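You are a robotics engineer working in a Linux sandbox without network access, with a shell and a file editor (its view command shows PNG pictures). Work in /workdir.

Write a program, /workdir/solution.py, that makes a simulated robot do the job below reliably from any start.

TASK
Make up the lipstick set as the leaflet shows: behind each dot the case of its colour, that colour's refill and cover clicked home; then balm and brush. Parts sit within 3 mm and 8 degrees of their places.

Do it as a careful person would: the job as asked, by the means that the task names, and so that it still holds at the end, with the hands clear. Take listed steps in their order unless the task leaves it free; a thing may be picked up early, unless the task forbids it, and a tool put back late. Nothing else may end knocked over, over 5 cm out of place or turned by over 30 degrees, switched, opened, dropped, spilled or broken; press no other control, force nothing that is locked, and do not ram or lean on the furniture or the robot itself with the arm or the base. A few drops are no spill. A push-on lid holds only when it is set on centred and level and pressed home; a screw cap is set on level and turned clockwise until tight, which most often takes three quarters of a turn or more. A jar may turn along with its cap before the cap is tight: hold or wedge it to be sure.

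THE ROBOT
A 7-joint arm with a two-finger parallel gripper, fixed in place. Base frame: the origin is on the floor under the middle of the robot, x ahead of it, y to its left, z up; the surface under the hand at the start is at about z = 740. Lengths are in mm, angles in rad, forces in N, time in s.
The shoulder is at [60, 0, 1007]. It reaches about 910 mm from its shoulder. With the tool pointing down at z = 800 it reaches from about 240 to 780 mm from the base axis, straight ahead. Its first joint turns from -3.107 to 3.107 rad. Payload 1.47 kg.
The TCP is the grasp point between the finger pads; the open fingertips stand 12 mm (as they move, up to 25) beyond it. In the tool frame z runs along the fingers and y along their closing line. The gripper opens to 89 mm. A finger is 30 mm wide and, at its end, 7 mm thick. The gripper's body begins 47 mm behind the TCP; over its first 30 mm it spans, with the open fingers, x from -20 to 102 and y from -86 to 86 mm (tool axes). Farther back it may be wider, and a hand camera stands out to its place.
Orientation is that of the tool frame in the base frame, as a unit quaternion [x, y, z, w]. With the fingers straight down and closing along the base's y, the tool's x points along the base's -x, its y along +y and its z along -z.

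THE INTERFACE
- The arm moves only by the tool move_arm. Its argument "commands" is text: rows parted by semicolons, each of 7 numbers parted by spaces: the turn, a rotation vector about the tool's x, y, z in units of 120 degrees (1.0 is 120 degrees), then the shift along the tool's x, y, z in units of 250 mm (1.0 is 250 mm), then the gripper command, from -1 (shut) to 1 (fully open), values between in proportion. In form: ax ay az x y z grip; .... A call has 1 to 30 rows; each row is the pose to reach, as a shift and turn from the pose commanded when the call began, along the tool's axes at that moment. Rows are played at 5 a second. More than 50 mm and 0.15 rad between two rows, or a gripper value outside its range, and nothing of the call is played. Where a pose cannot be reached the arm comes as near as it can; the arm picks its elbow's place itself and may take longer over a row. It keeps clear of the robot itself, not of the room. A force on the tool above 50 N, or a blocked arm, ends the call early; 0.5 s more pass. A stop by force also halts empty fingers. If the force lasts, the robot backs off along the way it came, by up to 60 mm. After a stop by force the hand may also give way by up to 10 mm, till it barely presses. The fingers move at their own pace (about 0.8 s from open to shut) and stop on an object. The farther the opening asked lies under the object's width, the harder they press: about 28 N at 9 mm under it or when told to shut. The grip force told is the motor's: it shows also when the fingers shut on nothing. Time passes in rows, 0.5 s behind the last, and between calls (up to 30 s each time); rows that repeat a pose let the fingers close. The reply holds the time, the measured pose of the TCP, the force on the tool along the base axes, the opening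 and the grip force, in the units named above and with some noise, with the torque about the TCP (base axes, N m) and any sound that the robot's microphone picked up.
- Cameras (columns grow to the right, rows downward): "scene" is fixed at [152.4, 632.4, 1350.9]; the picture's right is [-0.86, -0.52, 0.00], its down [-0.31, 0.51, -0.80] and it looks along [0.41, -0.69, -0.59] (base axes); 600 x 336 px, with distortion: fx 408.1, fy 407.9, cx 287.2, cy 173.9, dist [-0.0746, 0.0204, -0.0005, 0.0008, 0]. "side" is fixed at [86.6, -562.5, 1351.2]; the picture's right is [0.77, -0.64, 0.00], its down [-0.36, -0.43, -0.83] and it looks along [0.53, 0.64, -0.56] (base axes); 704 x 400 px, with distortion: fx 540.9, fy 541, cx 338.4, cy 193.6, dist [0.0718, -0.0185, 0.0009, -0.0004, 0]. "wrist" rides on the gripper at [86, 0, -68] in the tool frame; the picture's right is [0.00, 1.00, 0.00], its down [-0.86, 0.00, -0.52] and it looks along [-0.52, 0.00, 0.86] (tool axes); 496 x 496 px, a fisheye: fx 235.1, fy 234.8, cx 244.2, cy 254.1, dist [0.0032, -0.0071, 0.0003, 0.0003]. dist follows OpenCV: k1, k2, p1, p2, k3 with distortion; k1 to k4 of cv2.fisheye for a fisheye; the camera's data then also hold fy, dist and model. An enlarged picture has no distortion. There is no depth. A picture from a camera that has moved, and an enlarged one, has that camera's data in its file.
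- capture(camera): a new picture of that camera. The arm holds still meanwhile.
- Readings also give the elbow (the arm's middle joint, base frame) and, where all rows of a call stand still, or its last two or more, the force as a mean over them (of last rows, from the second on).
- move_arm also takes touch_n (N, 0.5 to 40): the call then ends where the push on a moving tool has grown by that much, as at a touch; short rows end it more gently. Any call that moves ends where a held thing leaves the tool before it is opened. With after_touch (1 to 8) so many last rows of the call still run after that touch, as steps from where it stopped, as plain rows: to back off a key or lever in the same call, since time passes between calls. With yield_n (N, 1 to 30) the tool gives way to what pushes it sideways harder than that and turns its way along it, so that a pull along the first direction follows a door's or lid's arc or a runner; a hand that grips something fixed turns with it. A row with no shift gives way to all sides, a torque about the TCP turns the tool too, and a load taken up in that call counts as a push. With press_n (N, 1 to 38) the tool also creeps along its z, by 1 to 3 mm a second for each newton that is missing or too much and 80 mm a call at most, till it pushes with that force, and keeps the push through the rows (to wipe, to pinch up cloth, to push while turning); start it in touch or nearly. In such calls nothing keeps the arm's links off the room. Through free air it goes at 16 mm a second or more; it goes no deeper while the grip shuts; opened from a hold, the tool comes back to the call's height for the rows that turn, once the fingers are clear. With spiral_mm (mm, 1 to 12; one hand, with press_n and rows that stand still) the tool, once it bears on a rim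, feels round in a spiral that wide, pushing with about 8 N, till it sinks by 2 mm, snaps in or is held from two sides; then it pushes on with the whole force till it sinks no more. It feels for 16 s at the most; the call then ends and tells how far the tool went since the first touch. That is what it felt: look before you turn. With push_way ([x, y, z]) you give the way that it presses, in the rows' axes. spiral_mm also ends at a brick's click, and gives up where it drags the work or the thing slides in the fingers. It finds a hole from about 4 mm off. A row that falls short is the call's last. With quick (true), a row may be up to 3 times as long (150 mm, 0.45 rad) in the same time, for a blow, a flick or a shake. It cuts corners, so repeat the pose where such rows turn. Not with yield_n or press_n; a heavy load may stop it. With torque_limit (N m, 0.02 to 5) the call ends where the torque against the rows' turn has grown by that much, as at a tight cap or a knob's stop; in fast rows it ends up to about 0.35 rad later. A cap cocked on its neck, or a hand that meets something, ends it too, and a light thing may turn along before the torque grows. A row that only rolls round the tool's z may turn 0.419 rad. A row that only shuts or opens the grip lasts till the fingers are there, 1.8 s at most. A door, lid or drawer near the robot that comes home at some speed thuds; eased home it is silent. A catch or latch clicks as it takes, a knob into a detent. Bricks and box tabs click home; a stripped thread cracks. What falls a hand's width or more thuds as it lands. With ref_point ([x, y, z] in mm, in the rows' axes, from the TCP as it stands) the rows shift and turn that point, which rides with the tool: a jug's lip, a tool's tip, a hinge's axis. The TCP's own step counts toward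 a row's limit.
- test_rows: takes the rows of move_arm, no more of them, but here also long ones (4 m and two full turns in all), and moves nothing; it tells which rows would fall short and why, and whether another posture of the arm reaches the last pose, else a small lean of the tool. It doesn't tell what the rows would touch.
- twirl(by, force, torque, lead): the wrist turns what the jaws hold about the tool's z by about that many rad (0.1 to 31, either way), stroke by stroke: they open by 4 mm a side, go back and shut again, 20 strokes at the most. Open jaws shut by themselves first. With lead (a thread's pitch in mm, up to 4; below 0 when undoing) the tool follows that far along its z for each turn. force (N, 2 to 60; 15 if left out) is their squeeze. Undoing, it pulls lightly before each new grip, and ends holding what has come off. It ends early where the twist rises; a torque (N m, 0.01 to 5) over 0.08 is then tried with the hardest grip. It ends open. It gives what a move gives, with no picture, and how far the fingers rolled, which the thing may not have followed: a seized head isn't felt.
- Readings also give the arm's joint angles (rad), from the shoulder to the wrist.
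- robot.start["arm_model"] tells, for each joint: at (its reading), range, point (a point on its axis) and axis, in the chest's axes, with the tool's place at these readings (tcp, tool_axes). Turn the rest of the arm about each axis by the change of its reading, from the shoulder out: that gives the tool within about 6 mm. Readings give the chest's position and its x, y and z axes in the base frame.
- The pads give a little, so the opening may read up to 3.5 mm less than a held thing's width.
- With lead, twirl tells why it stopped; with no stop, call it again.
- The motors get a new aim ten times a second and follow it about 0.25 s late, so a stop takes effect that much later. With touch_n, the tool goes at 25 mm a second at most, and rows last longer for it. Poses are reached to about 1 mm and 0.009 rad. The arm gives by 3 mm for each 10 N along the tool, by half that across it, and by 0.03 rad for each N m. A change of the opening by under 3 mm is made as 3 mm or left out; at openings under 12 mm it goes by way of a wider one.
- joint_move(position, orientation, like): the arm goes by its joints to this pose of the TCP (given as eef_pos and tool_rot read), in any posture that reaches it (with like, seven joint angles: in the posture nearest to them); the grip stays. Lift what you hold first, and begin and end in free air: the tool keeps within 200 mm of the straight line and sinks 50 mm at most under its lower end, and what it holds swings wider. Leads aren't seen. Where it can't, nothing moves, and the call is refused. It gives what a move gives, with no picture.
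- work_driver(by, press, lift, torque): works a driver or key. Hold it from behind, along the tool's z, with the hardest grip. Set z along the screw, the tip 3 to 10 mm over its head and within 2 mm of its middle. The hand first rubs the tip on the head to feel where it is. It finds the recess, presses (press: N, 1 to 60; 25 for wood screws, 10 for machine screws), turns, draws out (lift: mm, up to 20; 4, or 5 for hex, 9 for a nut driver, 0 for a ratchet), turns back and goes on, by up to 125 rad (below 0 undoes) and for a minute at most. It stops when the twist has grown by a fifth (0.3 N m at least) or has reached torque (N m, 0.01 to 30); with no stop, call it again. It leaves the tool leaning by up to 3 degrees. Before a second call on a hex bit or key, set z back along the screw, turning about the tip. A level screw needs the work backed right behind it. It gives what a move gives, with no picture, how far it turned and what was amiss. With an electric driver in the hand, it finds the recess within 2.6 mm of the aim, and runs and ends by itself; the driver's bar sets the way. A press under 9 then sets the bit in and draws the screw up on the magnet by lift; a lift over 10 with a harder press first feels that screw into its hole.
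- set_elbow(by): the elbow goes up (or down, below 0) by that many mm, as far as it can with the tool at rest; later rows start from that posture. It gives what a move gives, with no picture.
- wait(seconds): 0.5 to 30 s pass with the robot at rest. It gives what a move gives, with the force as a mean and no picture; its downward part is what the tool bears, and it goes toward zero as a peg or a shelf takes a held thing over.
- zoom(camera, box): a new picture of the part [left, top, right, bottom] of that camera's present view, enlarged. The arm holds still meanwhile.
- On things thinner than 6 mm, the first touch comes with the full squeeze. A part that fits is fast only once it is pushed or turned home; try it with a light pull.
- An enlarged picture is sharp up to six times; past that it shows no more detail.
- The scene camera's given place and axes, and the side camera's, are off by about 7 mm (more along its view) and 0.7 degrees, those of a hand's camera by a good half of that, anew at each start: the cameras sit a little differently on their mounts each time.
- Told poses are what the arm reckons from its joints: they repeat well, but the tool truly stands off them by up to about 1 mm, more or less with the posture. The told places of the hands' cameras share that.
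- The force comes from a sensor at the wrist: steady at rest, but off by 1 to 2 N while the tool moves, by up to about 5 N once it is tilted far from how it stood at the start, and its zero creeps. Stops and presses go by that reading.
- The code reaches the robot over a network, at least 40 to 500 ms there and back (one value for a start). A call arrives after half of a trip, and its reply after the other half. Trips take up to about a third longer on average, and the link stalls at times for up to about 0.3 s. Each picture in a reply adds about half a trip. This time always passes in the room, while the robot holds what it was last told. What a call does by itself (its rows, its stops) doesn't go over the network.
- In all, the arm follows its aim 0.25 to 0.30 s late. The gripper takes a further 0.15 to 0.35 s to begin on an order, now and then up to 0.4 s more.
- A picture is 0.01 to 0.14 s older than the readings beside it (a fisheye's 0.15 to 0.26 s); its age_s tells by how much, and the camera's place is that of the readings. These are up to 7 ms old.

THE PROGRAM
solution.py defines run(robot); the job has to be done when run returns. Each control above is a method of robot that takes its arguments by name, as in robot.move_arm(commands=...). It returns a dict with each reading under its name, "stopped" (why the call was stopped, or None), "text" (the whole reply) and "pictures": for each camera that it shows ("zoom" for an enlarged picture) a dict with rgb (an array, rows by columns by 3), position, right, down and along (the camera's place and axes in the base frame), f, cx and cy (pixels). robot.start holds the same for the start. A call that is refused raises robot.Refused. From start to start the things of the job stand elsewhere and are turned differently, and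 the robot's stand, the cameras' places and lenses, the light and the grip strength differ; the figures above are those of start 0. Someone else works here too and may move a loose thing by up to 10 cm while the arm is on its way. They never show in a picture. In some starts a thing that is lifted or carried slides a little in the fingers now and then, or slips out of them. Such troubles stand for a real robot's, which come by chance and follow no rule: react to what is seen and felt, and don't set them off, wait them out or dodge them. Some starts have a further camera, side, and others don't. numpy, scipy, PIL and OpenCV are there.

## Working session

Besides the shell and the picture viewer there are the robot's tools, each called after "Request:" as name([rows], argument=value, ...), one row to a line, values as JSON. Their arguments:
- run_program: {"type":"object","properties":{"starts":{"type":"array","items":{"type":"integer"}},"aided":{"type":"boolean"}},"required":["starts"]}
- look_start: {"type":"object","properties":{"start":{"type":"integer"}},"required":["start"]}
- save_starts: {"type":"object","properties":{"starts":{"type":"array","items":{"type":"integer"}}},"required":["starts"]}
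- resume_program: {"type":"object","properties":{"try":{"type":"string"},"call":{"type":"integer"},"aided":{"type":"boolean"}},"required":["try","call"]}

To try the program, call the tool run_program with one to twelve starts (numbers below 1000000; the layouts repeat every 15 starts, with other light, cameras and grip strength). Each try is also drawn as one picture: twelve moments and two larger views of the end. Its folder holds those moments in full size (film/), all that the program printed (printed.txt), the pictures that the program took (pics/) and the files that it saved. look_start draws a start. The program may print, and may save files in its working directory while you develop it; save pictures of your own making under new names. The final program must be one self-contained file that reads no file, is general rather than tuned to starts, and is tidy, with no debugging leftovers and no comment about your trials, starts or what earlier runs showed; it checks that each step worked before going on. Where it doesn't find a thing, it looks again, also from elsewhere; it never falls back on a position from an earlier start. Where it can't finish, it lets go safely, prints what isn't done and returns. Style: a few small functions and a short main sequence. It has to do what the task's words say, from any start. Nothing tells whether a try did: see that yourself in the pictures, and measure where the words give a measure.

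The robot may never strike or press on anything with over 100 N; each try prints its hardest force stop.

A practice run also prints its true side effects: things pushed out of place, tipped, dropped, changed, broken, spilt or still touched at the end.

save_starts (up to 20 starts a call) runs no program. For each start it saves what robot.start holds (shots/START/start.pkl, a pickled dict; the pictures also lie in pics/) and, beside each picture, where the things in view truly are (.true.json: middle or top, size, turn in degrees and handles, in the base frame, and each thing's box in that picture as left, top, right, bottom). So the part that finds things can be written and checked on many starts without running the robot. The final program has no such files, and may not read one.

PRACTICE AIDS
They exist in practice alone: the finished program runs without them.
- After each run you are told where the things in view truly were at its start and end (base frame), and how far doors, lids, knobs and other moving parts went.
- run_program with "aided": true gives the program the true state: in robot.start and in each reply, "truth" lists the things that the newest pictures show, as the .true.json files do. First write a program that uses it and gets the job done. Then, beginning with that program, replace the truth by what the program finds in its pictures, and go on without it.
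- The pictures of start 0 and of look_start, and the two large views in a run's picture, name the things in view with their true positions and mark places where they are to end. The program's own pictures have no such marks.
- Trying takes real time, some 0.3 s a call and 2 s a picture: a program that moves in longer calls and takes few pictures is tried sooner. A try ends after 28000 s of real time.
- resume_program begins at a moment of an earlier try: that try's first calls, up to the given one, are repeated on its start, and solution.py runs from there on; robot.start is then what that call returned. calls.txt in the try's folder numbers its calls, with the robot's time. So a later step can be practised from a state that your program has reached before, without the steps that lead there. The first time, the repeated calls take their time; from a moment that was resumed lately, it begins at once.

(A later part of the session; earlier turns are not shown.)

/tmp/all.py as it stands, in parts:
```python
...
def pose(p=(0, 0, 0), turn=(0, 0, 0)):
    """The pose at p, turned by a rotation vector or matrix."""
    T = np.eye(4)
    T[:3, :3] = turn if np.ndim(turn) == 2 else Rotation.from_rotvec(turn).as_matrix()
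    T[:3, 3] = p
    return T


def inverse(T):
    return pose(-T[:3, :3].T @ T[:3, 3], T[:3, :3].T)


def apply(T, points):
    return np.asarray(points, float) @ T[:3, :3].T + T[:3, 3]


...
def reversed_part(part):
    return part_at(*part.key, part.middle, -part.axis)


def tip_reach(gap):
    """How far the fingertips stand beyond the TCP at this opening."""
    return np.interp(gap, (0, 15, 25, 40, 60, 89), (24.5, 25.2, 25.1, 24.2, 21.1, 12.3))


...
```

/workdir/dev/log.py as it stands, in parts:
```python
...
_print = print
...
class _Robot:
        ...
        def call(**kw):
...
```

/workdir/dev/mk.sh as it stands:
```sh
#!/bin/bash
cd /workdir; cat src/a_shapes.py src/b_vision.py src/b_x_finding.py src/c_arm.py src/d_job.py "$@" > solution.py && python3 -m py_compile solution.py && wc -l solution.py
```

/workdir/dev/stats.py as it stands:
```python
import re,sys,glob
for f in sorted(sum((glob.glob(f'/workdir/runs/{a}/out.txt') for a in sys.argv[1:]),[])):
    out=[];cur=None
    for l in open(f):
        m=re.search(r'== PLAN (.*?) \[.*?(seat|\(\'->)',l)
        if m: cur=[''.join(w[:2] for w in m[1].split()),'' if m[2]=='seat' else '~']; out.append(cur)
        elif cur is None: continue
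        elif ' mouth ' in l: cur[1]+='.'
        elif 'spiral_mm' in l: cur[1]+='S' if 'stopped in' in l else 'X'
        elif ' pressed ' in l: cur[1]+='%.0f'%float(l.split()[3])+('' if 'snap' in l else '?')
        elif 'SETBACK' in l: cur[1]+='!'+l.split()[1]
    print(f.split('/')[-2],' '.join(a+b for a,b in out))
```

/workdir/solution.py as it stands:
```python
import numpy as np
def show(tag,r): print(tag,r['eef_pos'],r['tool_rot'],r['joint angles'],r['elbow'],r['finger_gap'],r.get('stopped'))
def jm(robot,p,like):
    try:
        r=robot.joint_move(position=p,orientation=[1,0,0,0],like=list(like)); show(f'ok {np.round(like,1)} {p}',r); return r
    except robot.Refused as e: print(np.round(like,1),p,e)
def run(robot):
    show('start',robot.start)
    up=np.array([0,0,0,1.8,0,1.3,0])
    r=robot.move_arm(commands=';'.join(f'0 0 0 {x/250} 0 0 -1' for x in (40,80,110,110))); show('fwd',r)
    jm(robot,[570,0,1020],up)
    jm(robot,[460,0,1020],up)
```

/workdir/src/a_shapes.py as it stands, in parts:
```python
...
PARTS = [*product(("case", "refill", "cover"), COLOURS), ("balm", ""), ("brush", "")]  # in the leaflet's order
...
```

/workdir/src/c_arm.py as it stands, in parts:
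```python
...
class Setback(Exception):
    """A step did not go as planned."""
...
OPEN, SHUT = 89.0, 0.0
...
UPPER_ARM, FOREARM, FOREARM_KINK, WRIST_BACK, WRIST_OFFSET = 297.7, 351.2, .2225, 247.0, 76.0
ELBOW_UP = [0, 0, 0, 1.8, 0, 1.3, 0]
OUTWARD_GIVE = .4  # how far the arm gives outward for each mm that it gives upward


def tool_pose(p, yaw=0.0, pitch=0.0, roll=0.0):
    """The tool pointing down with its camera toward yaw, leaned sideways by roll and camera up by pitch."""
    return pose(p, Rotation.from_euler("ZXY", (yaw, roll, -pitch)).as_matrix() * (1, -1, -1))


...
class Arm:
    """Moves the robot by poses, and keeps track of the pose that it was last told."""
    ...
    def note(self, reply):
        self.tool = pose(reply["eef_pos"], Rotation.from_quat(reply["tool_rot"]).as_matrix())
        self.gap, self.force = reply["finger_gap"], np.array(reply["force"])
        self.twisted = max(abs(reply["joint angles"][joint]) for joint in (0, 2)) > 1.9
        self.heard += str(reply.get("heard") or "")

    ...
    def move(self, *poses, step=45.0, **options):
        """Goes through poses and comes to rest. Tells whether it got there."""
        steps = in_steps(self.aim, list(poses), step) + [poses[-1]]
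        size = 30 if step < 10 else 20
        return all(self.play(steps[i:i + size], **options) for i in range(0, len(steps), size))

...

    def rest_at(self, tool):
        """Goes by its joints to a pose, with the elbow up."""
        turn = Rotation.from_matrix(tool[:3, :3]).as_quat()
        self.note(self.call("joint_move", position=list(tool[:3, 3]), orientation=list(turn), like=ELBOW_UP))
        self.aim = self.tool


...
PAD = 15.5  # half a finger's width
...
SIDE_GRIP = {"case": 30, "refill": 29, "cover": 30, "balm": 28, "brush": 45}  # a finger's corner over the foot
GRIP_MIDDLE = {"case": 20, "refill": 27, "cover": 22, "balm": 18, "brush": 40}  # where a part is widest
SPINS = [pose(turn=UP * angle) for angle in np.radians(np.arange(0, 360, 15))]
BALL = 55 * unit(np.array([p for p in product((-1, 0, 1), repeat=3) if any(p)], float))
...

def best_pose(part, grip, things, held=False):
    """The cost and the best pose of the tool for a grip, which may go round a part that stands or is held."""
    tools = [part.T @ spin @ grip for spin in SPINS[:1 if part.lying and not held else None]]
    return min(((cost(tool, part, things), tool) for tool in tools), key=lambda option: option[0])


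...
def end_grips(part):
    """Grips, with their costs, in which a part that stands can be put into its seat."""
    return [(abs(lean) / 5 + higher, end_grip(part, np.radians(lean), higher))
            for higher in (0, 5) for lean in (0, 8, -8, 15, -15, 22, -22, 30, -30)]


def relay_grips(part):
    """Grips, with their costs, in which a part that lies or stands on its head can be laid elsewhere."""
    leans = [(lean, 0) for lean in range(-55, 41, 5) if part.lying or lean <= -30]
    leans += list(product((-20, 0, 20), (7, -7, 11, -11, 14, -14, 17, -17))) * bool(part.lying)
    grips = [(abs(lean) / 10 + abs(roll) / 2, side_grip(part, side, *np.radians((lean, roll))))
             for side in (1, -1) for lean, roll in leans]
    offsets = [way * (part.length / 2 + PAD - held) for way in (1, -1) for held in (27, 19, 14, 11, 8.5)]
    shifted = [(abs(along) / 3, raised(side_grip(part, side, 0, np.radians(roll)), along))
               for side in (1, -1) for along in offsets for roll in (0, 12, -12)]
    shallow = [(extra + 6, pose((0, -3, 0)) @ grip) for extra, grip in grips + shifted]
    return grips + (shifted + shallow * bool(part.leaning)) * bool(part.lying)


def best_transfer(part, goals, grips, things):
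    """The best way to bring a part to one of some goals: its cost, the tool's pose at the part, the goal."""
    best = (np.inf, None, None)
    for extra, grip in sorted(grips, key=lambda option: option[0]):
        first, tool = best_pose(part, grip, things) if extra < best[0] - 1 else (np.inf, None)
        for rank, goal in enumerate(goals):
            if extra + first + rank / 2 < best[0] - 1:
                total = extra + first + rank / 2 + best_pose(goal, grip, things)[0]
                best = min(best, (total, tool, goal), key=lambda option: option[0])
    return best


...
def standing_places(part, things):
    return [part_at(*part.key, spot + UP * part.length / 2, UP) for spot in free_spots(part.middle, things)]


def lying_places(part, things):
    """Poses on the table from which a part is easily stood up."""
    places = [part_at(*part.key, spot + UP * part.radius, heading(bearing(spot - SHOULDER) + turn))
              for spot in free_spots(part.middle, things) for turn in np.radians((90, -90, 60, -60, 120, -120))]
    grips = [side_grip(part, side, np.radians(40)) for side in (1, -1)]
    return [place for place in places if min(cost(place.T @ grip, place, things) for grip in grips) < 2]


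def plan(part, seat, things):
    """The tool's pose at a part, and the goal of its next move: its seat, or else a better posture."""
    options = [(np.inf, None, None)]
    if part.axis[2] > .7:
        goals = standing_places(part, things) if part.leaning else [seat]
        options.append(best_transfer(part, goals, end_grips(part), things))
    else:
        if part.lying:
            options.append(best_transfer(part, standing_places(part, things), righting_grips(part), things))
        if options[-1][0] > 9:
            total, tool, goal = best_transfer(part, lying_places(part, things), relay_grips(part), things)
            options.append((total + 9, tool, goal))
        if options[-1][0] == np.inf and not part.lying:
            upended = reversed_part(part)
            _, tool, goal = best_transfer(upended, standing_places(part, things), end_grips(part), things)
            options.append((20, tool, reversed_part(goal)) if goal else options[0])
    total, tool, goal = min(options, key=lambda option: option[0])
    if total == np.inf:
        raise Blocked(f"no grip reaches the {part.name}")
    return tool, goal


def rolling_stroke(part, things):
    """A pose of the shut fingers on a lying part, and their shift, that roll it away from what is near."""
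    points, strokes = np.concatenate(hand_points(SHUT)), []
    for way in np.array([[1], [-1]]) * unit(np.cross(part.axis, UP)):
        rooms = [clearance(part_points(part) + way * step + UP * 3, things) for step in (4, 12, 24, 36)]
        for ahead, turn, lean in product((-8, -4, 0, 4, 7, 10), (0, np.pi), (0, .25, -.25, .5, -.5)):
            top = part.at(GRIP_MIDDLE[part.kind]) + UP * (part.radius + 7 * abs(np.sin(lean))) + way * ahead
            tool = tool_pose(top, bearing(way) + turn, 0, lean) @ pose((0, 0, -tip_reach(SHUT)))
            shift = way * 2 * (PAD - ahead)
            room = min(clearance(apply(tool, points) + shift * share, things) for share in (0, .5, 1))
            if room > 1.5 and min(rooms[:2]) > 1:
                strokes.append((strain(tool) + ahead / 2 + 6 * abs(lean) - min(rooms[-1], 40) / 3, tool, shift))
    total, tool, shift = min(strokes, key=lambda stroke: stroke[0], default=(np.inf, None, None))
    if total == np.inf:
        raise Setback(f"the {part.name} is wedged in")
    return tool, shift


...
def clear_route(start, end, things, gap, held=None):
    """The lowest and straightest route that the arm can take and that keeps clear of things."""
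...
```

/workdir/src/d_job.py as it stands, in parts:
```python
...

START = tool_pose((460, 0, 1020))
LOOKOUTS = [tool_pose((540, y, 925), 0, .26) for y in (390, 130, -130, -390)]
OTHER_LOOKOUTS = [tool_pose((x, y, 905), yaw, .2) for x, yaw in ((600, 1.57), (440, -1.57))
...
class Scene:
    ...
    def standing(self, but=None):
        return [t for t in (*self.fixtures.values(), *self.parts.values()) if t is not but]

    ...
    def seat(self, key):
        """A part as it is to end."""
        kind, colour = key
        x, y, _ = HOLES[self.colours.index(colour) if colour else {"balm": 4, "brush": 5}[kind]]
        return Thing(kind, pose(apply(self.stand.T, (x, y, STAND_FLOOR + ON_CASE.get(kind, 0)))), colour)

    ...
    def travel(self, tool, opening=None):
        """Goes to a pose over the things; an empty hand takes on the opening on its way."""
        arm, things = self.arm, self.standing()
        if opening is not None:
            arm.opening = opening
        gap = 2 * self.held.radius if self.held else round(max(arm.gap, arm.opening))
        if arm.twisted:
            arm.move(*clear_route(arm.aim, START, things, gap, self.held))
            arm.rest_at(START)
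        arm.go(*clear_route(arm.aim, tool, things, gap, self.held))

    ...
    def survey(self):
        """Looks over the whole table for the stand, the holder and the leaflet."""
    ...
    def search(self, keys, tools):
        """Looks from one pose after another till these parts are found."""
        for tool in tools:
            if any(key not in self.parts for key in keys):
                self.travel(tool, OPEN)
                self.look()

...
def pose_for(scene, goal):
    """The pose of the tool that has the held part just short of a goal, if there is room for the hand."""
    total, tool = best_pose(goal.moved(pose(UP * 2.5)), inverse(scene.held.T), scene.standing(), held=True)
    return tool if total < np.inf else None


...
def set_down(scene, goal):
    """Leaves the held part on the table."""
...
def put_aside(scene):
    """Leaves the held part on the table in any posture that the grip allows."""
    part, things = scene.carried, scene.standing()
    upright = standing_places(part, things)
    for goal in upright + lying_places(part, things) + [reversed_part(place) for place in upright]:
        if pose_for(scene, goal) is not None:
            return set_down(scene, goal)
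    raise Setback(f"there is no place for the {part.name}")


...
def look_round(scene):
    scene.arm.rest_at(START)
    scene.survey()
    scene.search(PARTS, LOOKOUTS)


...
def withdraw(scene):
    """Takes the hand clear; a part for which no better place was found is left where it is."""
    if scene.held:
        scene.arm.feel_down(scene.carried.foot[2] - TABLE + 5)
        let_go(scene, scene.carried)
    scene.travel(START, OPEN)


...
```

```bash
cd /workdir && cp -r src dev/src_v1 && python3 - <<'E'
p='src/c_arm.py'; s=open(p).read()
def rep(a,b):
    global s
    assert s.count(a)==1,a
    s=s.replace(a,b)
rep('''GRIP_MIDDLE = {"case": 20, "refill": 27, "cover": 22, "balm": 18, "brush": 40}  # where a part is widest
''','''BARREL = {"case": (1, 39), "refill": (17, 37), "cover": (1, 43), "balm": (1, 35), "brush": (1, 62)}  # widest from, to
''')
rep('part.at(GRIP_MIDDLE[part.kind])','part.at(np.mean(BARREL[part.kind]))')
rep('''def best_pose(part, grip, things, held=False):
    """The cost and the best pose of the tool for a grip, which may go round a part that stands or is held."""
    tools = [part.T @ spin @ grip for spin in SPINS[:1 if part.lying and not held else None]]
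''','''def best_pose(part, grip, things, all_round=False):
    """The cost and the best pose of the tool for a grip. It may go round a part that stands, or if so told."""
    tools = [part.T @ spin @ grip for spin in SPINS[:1 if part.lying and not all_round else None]]
''')
rep('''    shallow = [(extra + 6, pose((0, -3, 0)) @ grip) for extra, grip in grips + shifted]
    return grips + (shifted + shallow * bool(part.leaning)) * bool(part.lying)


def best_transfer(part, goals, grips, things):''','''    return grips + shifted * bool(part.lying)


def odd_grips(part):
    """Grips from any side, with their costs, that have at least a short stretch of a part between the pads."""
    (low, high), tip, grips = BARREL[part.kind], tip_reach(2 * part.radius), []
    heights = low + 1, low + 8, (low + high) / 2, high - 8, high - 1
    for lean, height, across in product(np.radians(range(0, 360, 15)), heights, (0, -11, 11)):
        grip = tool_pose(UP * height, 0, lean) @ pose((across, 0, 4 - tip))
        x, _, z = apply(inverse(grip), UP * np.arange(low, high)[:, None]).T
        stretch = np.count_nonzero((abs(x) < PAD - 2) & (z < tip - 1.5) & (z > tip - 35))
        if stretch >= 8 and apply(inverse(grip), UP * part.length)[2] > -40:
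            grips.append((max(0, 20 - stretch) / 2 + abs(across) / 5, grip))
    return grips


def best_transfer(part, goals, grips, things, all_round=False):''')
rep('''best_pose(part, grip, things) if extra''','''best_pose(part, grip, things, all_round) if extra''')
rep('''best_pose(goal, grip, things)[0]''','''best_pose(goal, grip, things, all_round)[0]''')
rep('''        if options[-1][0] == np.inf and not part.lying:
            upended = reversed_part(part)
            _, tool, goal = best_transfer(upended, standing_places(part, things), end_grips(part), things)
            options.append((20, tool, reversed_part(goal)) if goal else options[0])
    total, tool, goal = min(options, key=lambda option: option[0])
    if total == np.inf:
''','''    total, tool, goal = min(options, key=lambda option: option[0])
    if total == np.inf:
        total, tool, goal = best_transfer(part, resting_places(part, things, 3), odd_grips(part), things, True)
    if total == np.inf:
''')
rep('''def plan(part''','''def resting_places(part, things, count=None):
    """Poses on the table in all postures, the most useful first."""
    upright = standing_places(part, things)[:count]
    upended = [reversed_part(place) for place in upright if part.kind not in HOLDER_FLOOR]
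    return upright + lying_places(part, things)[:count] + upended


def plan(part''')
open(p,'w').write(s)
p='src/d_job.py'; s=open(p).read()
rep('scene.standing(), held=True)','scene.standing(), True)')
rep('''    part, things = scene.carried, scene.standing()
    upright = standing_places(part, things)
    for goal in upright + lying_places(part, things) + [reversed_part(place) for place in upright]:
        if pose_for(scene, goal) is not None:
            return set_down(scene, goal)
    raise Setback(f"there is no place for the {part.name}")''','''    for goal in resting_places(scene.carried, scene.standing()):
        if pose_for(scene, goal) is not None:
            return set_down(scene, goal)
    raise Setback(f"there is no place for the {scene.held.name}")''')
open(p,'w').write(s)
E
(timeout 570 python3 dev/t10.py 1 100 > /tmp/a1 & timeout 570 python3 dev/t10.py 2 100 > /tmp/a2; wait); cat /tmp/a1 /tmp/a2 | cut -c1-400
```

```text
2 ('refill', 'purple') lean [ 70. -82.  26.] [ 0.4 -0.5  0.7] [ 820. -224.  766.] [('leaflet', 0)] 5s
4 ('case', 'purple') wall [-129.  -63.   10.] [-0.5 -0.9  0. ] [640.  34. 750.] [('stand', 5), ('pink case', 1), ('red cover', 12)] 7s
1 ('refill', 'orange') lean [ 58. -60.  28.] [ 0.  -0.5  0.8] [ 704. -136.  768.] [('holder', 9), ('leaflet', 0)] 8s
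[(('lean', 'STUCK'), 2), (('lean', 'grip'), 28), (('lean', 'roll'), 4), (('leantop', 'grip'), 7), (('leantop', 'roll'), 2), (('standtop', 'grip'), 7), (('standwall', 'grip'), 8), (('top', 'grip'), 14), (('top', 'roll'), 3), (('wall', 'STUCK'), 1), (('wall', 'grip'), 22), (('wall', 'roll'), 2)]
12 ('case', 'red') wall [100. -72.  10.] [-0.7 -0.7  0. ] [591. -72. 750.] [('stand', 0), ('holder', 2)] 7s
0 ('refill', 'orange') wall [-124.  -56.    8.] [-0.4 -0.9  0. ] [666.  41. 748.] [('stand', 1), ('balm', 7)] 6s
[(('lean', 'grip'), 34), (('lean', 'roll'), 2), (('leantop', 'grip'), 8), (('standtop', 'grip'), 5), (('standwall', 'grip'), 9), (('top', 'grip'), 14), (('top', 'roll'), 1), (('wall', 'STUCK'), 2), (('wall', 'grip'), 18), (('wall', 'roll'), 7)]
```

```bash
cd /workdir && python3 - <<'E'
p='src/c_arm.py'; s=open(p).read()
def rep(a,b):
    global s
    assert s.count(a)==1,a
    s=s.replace(a,b)
rep('''    def rest_at(self, tool):
        """Goes by its joints to a pose, with the elbow up."""
        turn = Rotation.from_matrix(tool[:3, :3]).as_quat()
        self.note(self.call("joint_move", position=list(tool[:3, 3]), orientation=list(turn), like=ELBOW_UP))
        self.aim = self.tool
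''','''    def straighten(self):
        """Goes by its joints to a pose high over the table with the elbow up, if there is a way."""
        for place in RESTS:
            with suppress(Setback):
                self.note(self.call("joint_move", position=place, orientation=[1, 0, 0, 0], like=ELBOW_UP))
                self.aim = self.tool
                return
''')
rep('''ELBOW_UP = [0, 0, 0, 1.8, 0, 1.3, 0]
''','''ELBOW_UP = [0, 0, 0, 1.8, 0, 1.3, 0]
RESTS = [[460, 0, 1020], [540, 0, 1000], [460, 0, 970], [590, 0, 1000]]
''')
open(p,'w').write(s)
p='src/d_job.py'; s=open(p).read()
rep('''START = tool_pose((460, 0, 1020))
''','''UPRIGHT = tool_pose((540, 0, 1080))  # here the upper arm stands upright, and can turn round freely
''')
rep('''            arm.move(*clear_route(arm.aim, START, things, gap, self.held))
            arm.rest_at(START)
''','''            arm.move(*clear_route(arm.aim, UPRIGHT, things, gap, self.held))
            arm.straighten()
''')
rep('scene.arm.rest_at(START)','scene.arm.straighten()')
rep('scene.travel(START, OPEN)','scene.travel(tool_pose(RESTS[0]), OPEN)')
open(p,'w').write(s)
E
grep -n "START\|rest_at" src/*.py dev/*.py | grep -v final_v1 | head; dev/mk.sh dev/log.py
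```

```text
dev/only_survey.py:4:    arm.rest_at(START)
1796 solution.py
```

Request:
resume_program(try="018_start101", call=326, aided=true)

```text
start 101: the program ran to its end; ended at 553 s after 0 calls; force stops 0; side effects: none; picture: runs/023_start101/film.png
truly, at the start (base frame, mm): lipstick stand middle [434.0, 33.0, 755.0], turned 12.0 degrees; red lipstick case middle [534.0, 336.0, 760.0], turned -53.0 degrees; pink lipstick case middle [520.0, 205.0, 760.0], turned -91.0 degrees; orange lipstick case middle [420.0, 309.0, 760.0], turned -126.0 degrees; purple lipstick case middle [460.0, 153.0, 760.0], turned -76.0 degrees; lip brush middle [576.0, -325.0, 795.0], turned -82.0 degrees; lip balm pot middle [709.0, -375.0, 758.0], turned -176.0 degrees; red lipstick refill middle [555.0, -177.0, 775.0], turned -82.0 degrees; red lipstick cover middle [615.0, 277.0, 762.0], turned -106.0 degrees; pink lipstick refill middle [569.0, -276.0, 775.0], turned -82.0 degrees; pink lipstick cover middle [600.0, 322.0, 762.0], turned -86.0 degrees; orange lipstick refill middle [548.0, -127.0, 775.0], turned -82.0 degrees; orange lipstick cover middle [580.0, 135.0, 750.0], turned 110.0 degrees; purple lipstick refill middle [562.0, -226.0, 775.0], turned -82.0 degrees; purple lipstick cover middle [634.0, 381.0, 762.0], turned -103.0 degrees; refill holder middle [562.0, -226.0, 752.0], turned -82.0 degrees
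truly, at the end (base frame, mm): lipstick stand middle [434.0, 33.0, 755.0], turned 12.0 degrees; red lipstick case middle [363.0, 4.0, 772.0], turned -83.0 degrees; pink lipstick case middle [412.0, 15.0, 772.0], turned -121.0 degrees; orange lipstick case middle [461.0, 24.0, 772.0], turned -170.0 degrees; purple lipstick case middle [511.0, 34.0, 772.0], turned -90.0 degrees; lip brush middle [576.0, -325.0, 795.0], turned -82.0 degrees; lip balm pot middle [709.0, -375.0, 758.0], turned -176.0 degrees; red lipstick refill middle [363.0, 4.0, 803.0], turned -67.0 degrees; red lipstick cover middle [615.0, 277.0, 762.0], turned -106.0 degrees; pink lipstick refill middle [412.0, 15.0, 803.0], turned -33.0 degrees; pink lipstick cover middle [600.0, 322.0, 762.0], turned -86.0 degrees; orange lipstick refill middle [461.0, 24.0, 803.0], turned -36.0 degrees; orange lipstick cover middle [543.0, 103.0, 764.0], turned 104.0 degrees; purple lipstick refill middle [511.0, 34.0, 803.0], turned -36.0 degrees; purple lipstick cover middle [511.0, 34.0, 815.0], turned -133.0 degrees; refill holder middle [562.0, -226.0, 752.0], turned -82.0 degrees
Traceback (most recent call last):
  File "solution.py", line 1794, in run
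    try: _run(_Robot(robot))
         ~~~~^^^^^^^^^^^^^^^
  File "solution.py", line 1715, in run
    scene = Scene(Arm(robot))
  File "solution.py", line 1222, in __init__
    self.lens = arm.robot.start["pictures"]["wrist"]
                ~~~~~~~~~~~~~~~~~~~~~~~~~~~^^^^^^^^^
KeyError: 'wrist'

clock 0 cpu 0 views 0
```

```bash
cd /workdir && cat > dev/res.py <<'E'

# ======== development: take up a job midway ========
_look_round = look_round
def look_round(scene):
    scene.last_seen.update({key: np.array([500., 0, 760]) for key in FALLEN})
    scene.arm.straighten(); scene.survey()
    for key in JOINED:
        scene.parts[key] = scene.seat(key); scene.joined.add(key)
    scene.search(PARTS, LOOKOUTS)
E
echo 'JOINED = PARTS[:9]; FALLEN = [PARTS[9]]' > dev/par2.py; dev/mk.sh dev/log.py dev/par2.py dev/res.py
```

```text
1806 solution.py
```

Request:
resume_program(try="018_start101", call=327, aided=true)

```text
start 101: the program ran to its end; ended at 914 s after 191 calls; force stops 0; side effects: none; picture: runs/024_start101/film.png
truly, at the start (base frame, mm): lipstick stand middle [434.0, 33.0, 755.0], turned 12.0 degrees; red lipstick case middle [534.0, 336.0, 760.0], turned -53.0 degrees; pink lipstick case middle [520.0, 205.0, 760.0], turned -91.0 degrees; orange lipstick case middle [420.0, 309.0, 760.0], turned -126.0 degrees; purple lipstick case middle [460.0, 153.0, 760.0], turned -76.0 degrees; lip brush middle [576.0, -325.0, 795.0], turned -82.0 degrees; lip balm pot middle [709.0, -375.0, 758.0], turned -176.0 degrees; red lipstick refill middle [555.0, -177.0, 775.0], turned -82.0 degrees; red lipstick cover middle [615.0, 277.0, 762.0], turned -106.0 degrees; pink lipstick refill middle [569.0, -276.0, 775.0], turned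 -82.0 degrees; pink lipstick cover middle [600.0, 322.0, 762.0], turned -86.0 degrees; orange lipstick refill middle [548.0, -127.0, 775.0], turned -82.0 degrees; orange lipstick cover middle [580.0, 135.0, 750.0], turned 110.0 degrees; purple lipstick refill middle [562.0, -226.0, 775.0], turned -82.0 degrees; purple lipstick cover middle [634.0, 381.0, 762.0], turned -103.0 degrees; refill holder middle [562.0, -226.0, 752.0], turned -82.0 degrees
truly, at the end (base frame, mm): lipstick stand middle [434.0, 33.0, 755.0], turned 12.0 degrees; red lipstick case middle [363.0, 4.0, 772.0], turned -83.0 degrees; pink lipstick case middle [412.0, 15.0, 772.0], turned -121.0 degrees; orange lipstick case middle [460.0, 24.0, 772.0], turned -170.0 degrees; purple lipstick case middle [511.0, 34.0, 772.0], turned -90.0 degrees; lip brush middle [379.0, 52.0, 802.0], turned 39.0 degrees; lip balm pot middle [477.0, 70.0, 770.0], turned 139.0 degrees; red lipstick refill middle [363.0, 4.0, 803.0], turned -67.0 degrees; red lipstick cover middle [363.0, 4.0, 815.0], turned -135.0 degrees; pink lipstick refill middle [412.0, 15.0, 803.0], turned -33.0 degrees; pink lipstick cover middle [412.0, 15.0, 815.0], turned -162.0 degrees; orange lipstick refill middle [460.0, 24.0, 803.0], turned -36.0 degrees; orange lipstick cover middle [460.0, 24.0, 815.0], turned -177.0 degrees; purple lipstick cover middle [511.0, 34.0, 815.0], turned -133.0 degrees; refill holder middle [562.0, -226.0, 752.0], turned -82.0 degrees; leaflet middle [825.0, 170.0, 873.0], turned -110.0 degrees
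The set is made up.
clock 914 cpu 46 views 60
```

```bash
cd /workdir && python3 dev/stats.py '024_*'; grep -n "orange cover" runs/024_start101/out.txt | cut -c1-200 | head -20; sed -n '/joint_move\|mv 1 /p' runs/024_start101/out.txt | head -2 | cut -c1-200
```

```text
024_start101 orco~ orco~ orco.14 pico.16 reco.15 ba. br..S
22: 588.6 c18   seen orange cover [543.49 102.05 764.7 ] [-0.49 -0.24  0.84] True [1259.17    0.93    0.92] err [ 0.49 -0.95  0.7 ] tilt 34
49: 609.6 c33 == PLAN orange cover [543.49 102.05 764.7 ] [ 20. -42.   4.] ('->', array([600. , 160. , 750.5]), array([-0.28,  0.96,  0.  ])) cost 3.8
53: 628.0 c36   seen orange cover [542.91 102.29 764.13] [-0.48 -0.25  0.84] True [1328.35    0.93    0.98] err [-0.09 -0.71  0.13] tilt 34
63: 642.6 c44 grip orange cover foot [33.27 -0.   29.92] -> [33.09  0.3  29.87] turn [-0.   0.1  0. ] [1139.27    0.92    0.83] err [ 0.52  0.19 -0.83] tilt 91
69: 655.0 c49 == PLAN orange cover [599.72 159.59 750.5 ] [107. -40.   0.] ('->', array([600.  , 160.  , 762.51]), array([0., 0., 1.])) cost 0.1
74: 662.6 c53   seen orange cover [599.68 158.79 750.5 ] [-0.28  0.96  0.  ] True [1039.48    0.9     0.92] err [ 0.68 -1.21  0.5 ] tilt 90
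85: 680.7 c62 grip orange cover foot [-13.47   0.    37.75] -> [-14.72   0.32  37.69] turn [ 0.  -0.1  0. ] [601.18   0.95   0.67] err [ 1.05 -0.22 -0.41] tilt 0
91: 692.5 c67 == PLAN orange cover [599.75 159.78 762.51] [15. -0.  0.] -> seat cost 0.0
95: 696.8 c70   seen orange cover [599.93 159.43 762.51] [0. 0. 1.] True [919.51   0.87   0.84] err [ 0.93 -1.57  0.51] tilt 0
105: 709.7 c78 grip orange cover foot [ 0.04 -0.   43.  ] -> [ 0.01  0.22 43.  ] turn [-0.  0.  0.] [686.08   0.77   0.83] err [ 0.21 -0.98 -0.49] tilt 0
108: 713.8 c80 grip orange cover foot [ 0.01  0.22 43.  ] -> [ 0.03  0.24 42.99] turn [-0.  0. -0.] [656.82   0.75   0.82] err [ 0.64 -1.09  0.11] tilt 0
 555.1 c1    mv 1 {} [ 460.2    0.3 1020.6] [ 0.2  0.2 -0.1] F [-0.1 -0.1 -0.3] g 31.9 0.0 q [ 0.  -0.3 -0.   2.2 -0.   1.2 -0. ] [1.2 0. ]  
 866.6 c168    mv 1 {} [378.6  51.7 924.7] [89.8 -0.2 -0.1] F [ 0.5 -0.3 -0.6] g 12.1 27.2 q [ 0.4 -0.5 -0.3  2.6 -0.1  1.  -1.3] [1.  1.4]  
```

```bash
cd /workdir && cat > dev/untw.py <<'E'

def run(robot):
    arm = Arm(robot); arm.opening = SHUT
    r = _Robot(robot); arm.robot = r
    arm.move(*clear_route(arm.aim, UPRIGHT, [], 21)); _print(arm.twisted)
    arm.straighten(); _print(arm.twisted, arm.tool[:3, 3])
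    _print(open("out.txt").read())
E
dev/mk.sh dev/log.py dev/untw.py
```

```text
1803 solution.py
```

Request:
resume_program(try="018_start103", call=311)

```text
start 103: the program ran to its end; ended at 501 s after 3 calls; force stops 0; side effects: ls cover orange is still touched; picture: runs/025_start103/film.png
truly, at the start (base frame, mm): lipstick stand middle [458.0, -10.0, 755.0], turned 173.0 degrees; red lipstick case middle [492.0, 174.0, 760.0], turned -79.0 degrees; pink lipstick case middle [566.0, 95.0, 760.0], turned -94.0 degrees; orange lipstick case middle [549.0, 352.0, 760.0], turned -94.0 degrees; purple lipstick case middle [411.0, 214.0, 760.0], turned -56.0 degrees; lip brush middle [667.0, -403.0, 795.0], turned -76.0 degrees; lip balm pot middle [416.0, -218.0, 758.0], turned 38.0 degrees; red lipstick refill middle [630.0, -258.0, 775.0], turned -76.0 degrees; red lipstick cover middle [618.0, 218.0, 762.0], turned -61.0 degrees; pink lipstick refill middle [666.0, -469.0, 748.0], turned -128.0 degrees; pink lipstick cover middle [494.0, 294.0, 762.0], turned -56.0 degrees; orange lipstick refill middle [618.0, -210.0, 775.0], turned -76.0 degrees; orange lipstick cover middle [636.0, 99.0, 762.0], turned -118.0 degrees; purple lipstick refill middle [643.0, -307.0, 775.0], turned -76.0 degrees; purple lipstick cover middle [663.0, 373.0, 750.0], turned 6.0 degrees; leaflet middle [833.0, 87.0, 873.0], turned -81.0 degrees
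truly, at the end (base frame, mm): lipstick stand middle [457.0, -11.0, 755.0], turned 173.0 degrees; red lipstick case middle [534.0, -7.0, 772.0], turned -93.0 degrees; pink lipstick case middle [484.0, 0.0, 772.0], turned -108.0 degrees; orange lipstick case middle [434.0, 6.0, 772.0], turned -124.0 degrees; purple lipstick case middle [385.0, 13.0, 772.0], turned -86.0 degrees; lip brush middle [667.0, -403.0, 795.0], turned -76.0 degrees; lip balm pot middle [416.0, -218.0, 758.0], turned 38.0 degrees; red lipstick refill middle [534.0, -7.0, 803.0], turned -46.0 degrees; red lipstick cover middle [618.0, 218.0, 762.0], turned -61.0 degrees; pink lipstick refill middle [484.0, 0.0, 803.0], turned 75.0 degrees; pink lipstick cover middle [494.0, 294.0, 762.0], turned -56.0 degrees; orange lipstick refill middle [434.0, 6.0, 803.0], turned -46.0 degrees; orange lipstick cover middle [540.0, 0.0, 980.0], turned -134.0 degrees; purple lipstick cover middle [385.0, 13.0, 815.0], turned 75.0 degrees; leaflet middle [833.0, 87.0, 873.0], turned -81.0 degrees; refill holder middle [642.0, -307.0, 752.0], turned -76.0 degrees
False
c1 joint_move was refused: it found no way there; nothing moved
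False [ 539.3    0.2 1000. ]
 497.7 c1    mv 7 {} [ 540.    -1.1 1079.8] [-0.3 -0.2  0.2] F [0.  0.1 0. ] g 20.5 28.1 q [ 1.8 -0.  -1.8  1.7 -0.   1.4  0. ] [ 1.4 -0. ]  
 497.7 c1 SETBACK joint_move was refused: it found no way there; nothing moved
 500.6 c2    mv 1 {} [ 539.3    0.2 1000. ] [-0.   0.1  0. ] F [-1.   0.4 -0.4] g 20.5 28.1 q [ 0.3  0.  -0.3  1.9  0.   1.2 -0. ] [ 1.2 -0. ]
```

```bash
cd /workdir && grep -h SETBACK runs/01[1-9]_*/out.txt | sed -E 's/.*SETBACK //' | cut -c1-40 | sort | uniq -c | sort -rn | head -30; grep -c "met something" runs/01[1-9]_*/out.txt | grep -v ":0"; dev/mk.sh dev/log.py
```

```text
    179 there is no room for the hand
     46 no grip reaches the red cover
     36 the arm was stopped on its way
     32 no grip reaches the balm
     29 it is not where it was
     23 the orange cover is wedged in
     23 no grip reaches the pink refill
     23 no grip reaches the pink cover
     23 no grip reaches the orange cover
     18 the balm is wedged in
     17 no grip reaches the red refill
     13 things have moved
      9 the red refill is wedged in
      9 the pink refill is wedged in
      9 TEST DROP red refill
      9 TEST DROP purple case
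      9 TEST DROP orange cover
      8 it is not in the fingers
      7 TEST DROP red case
      7 TEST DROP purple refill
      7 TEST DROP pink refill
      6 TEST DROP pink case
      6 TEST DROP orange refill
      5 no grip reaches the purple cover
      5 TEST DROP pink cover
      5 TEST DROP orange case
      4 the fingers met something
      4 it is not to be seen
      4 it does not go in
      4 TEST DROP purple cover
runs/015_start6/out.txt:5
1796 solution.py
```

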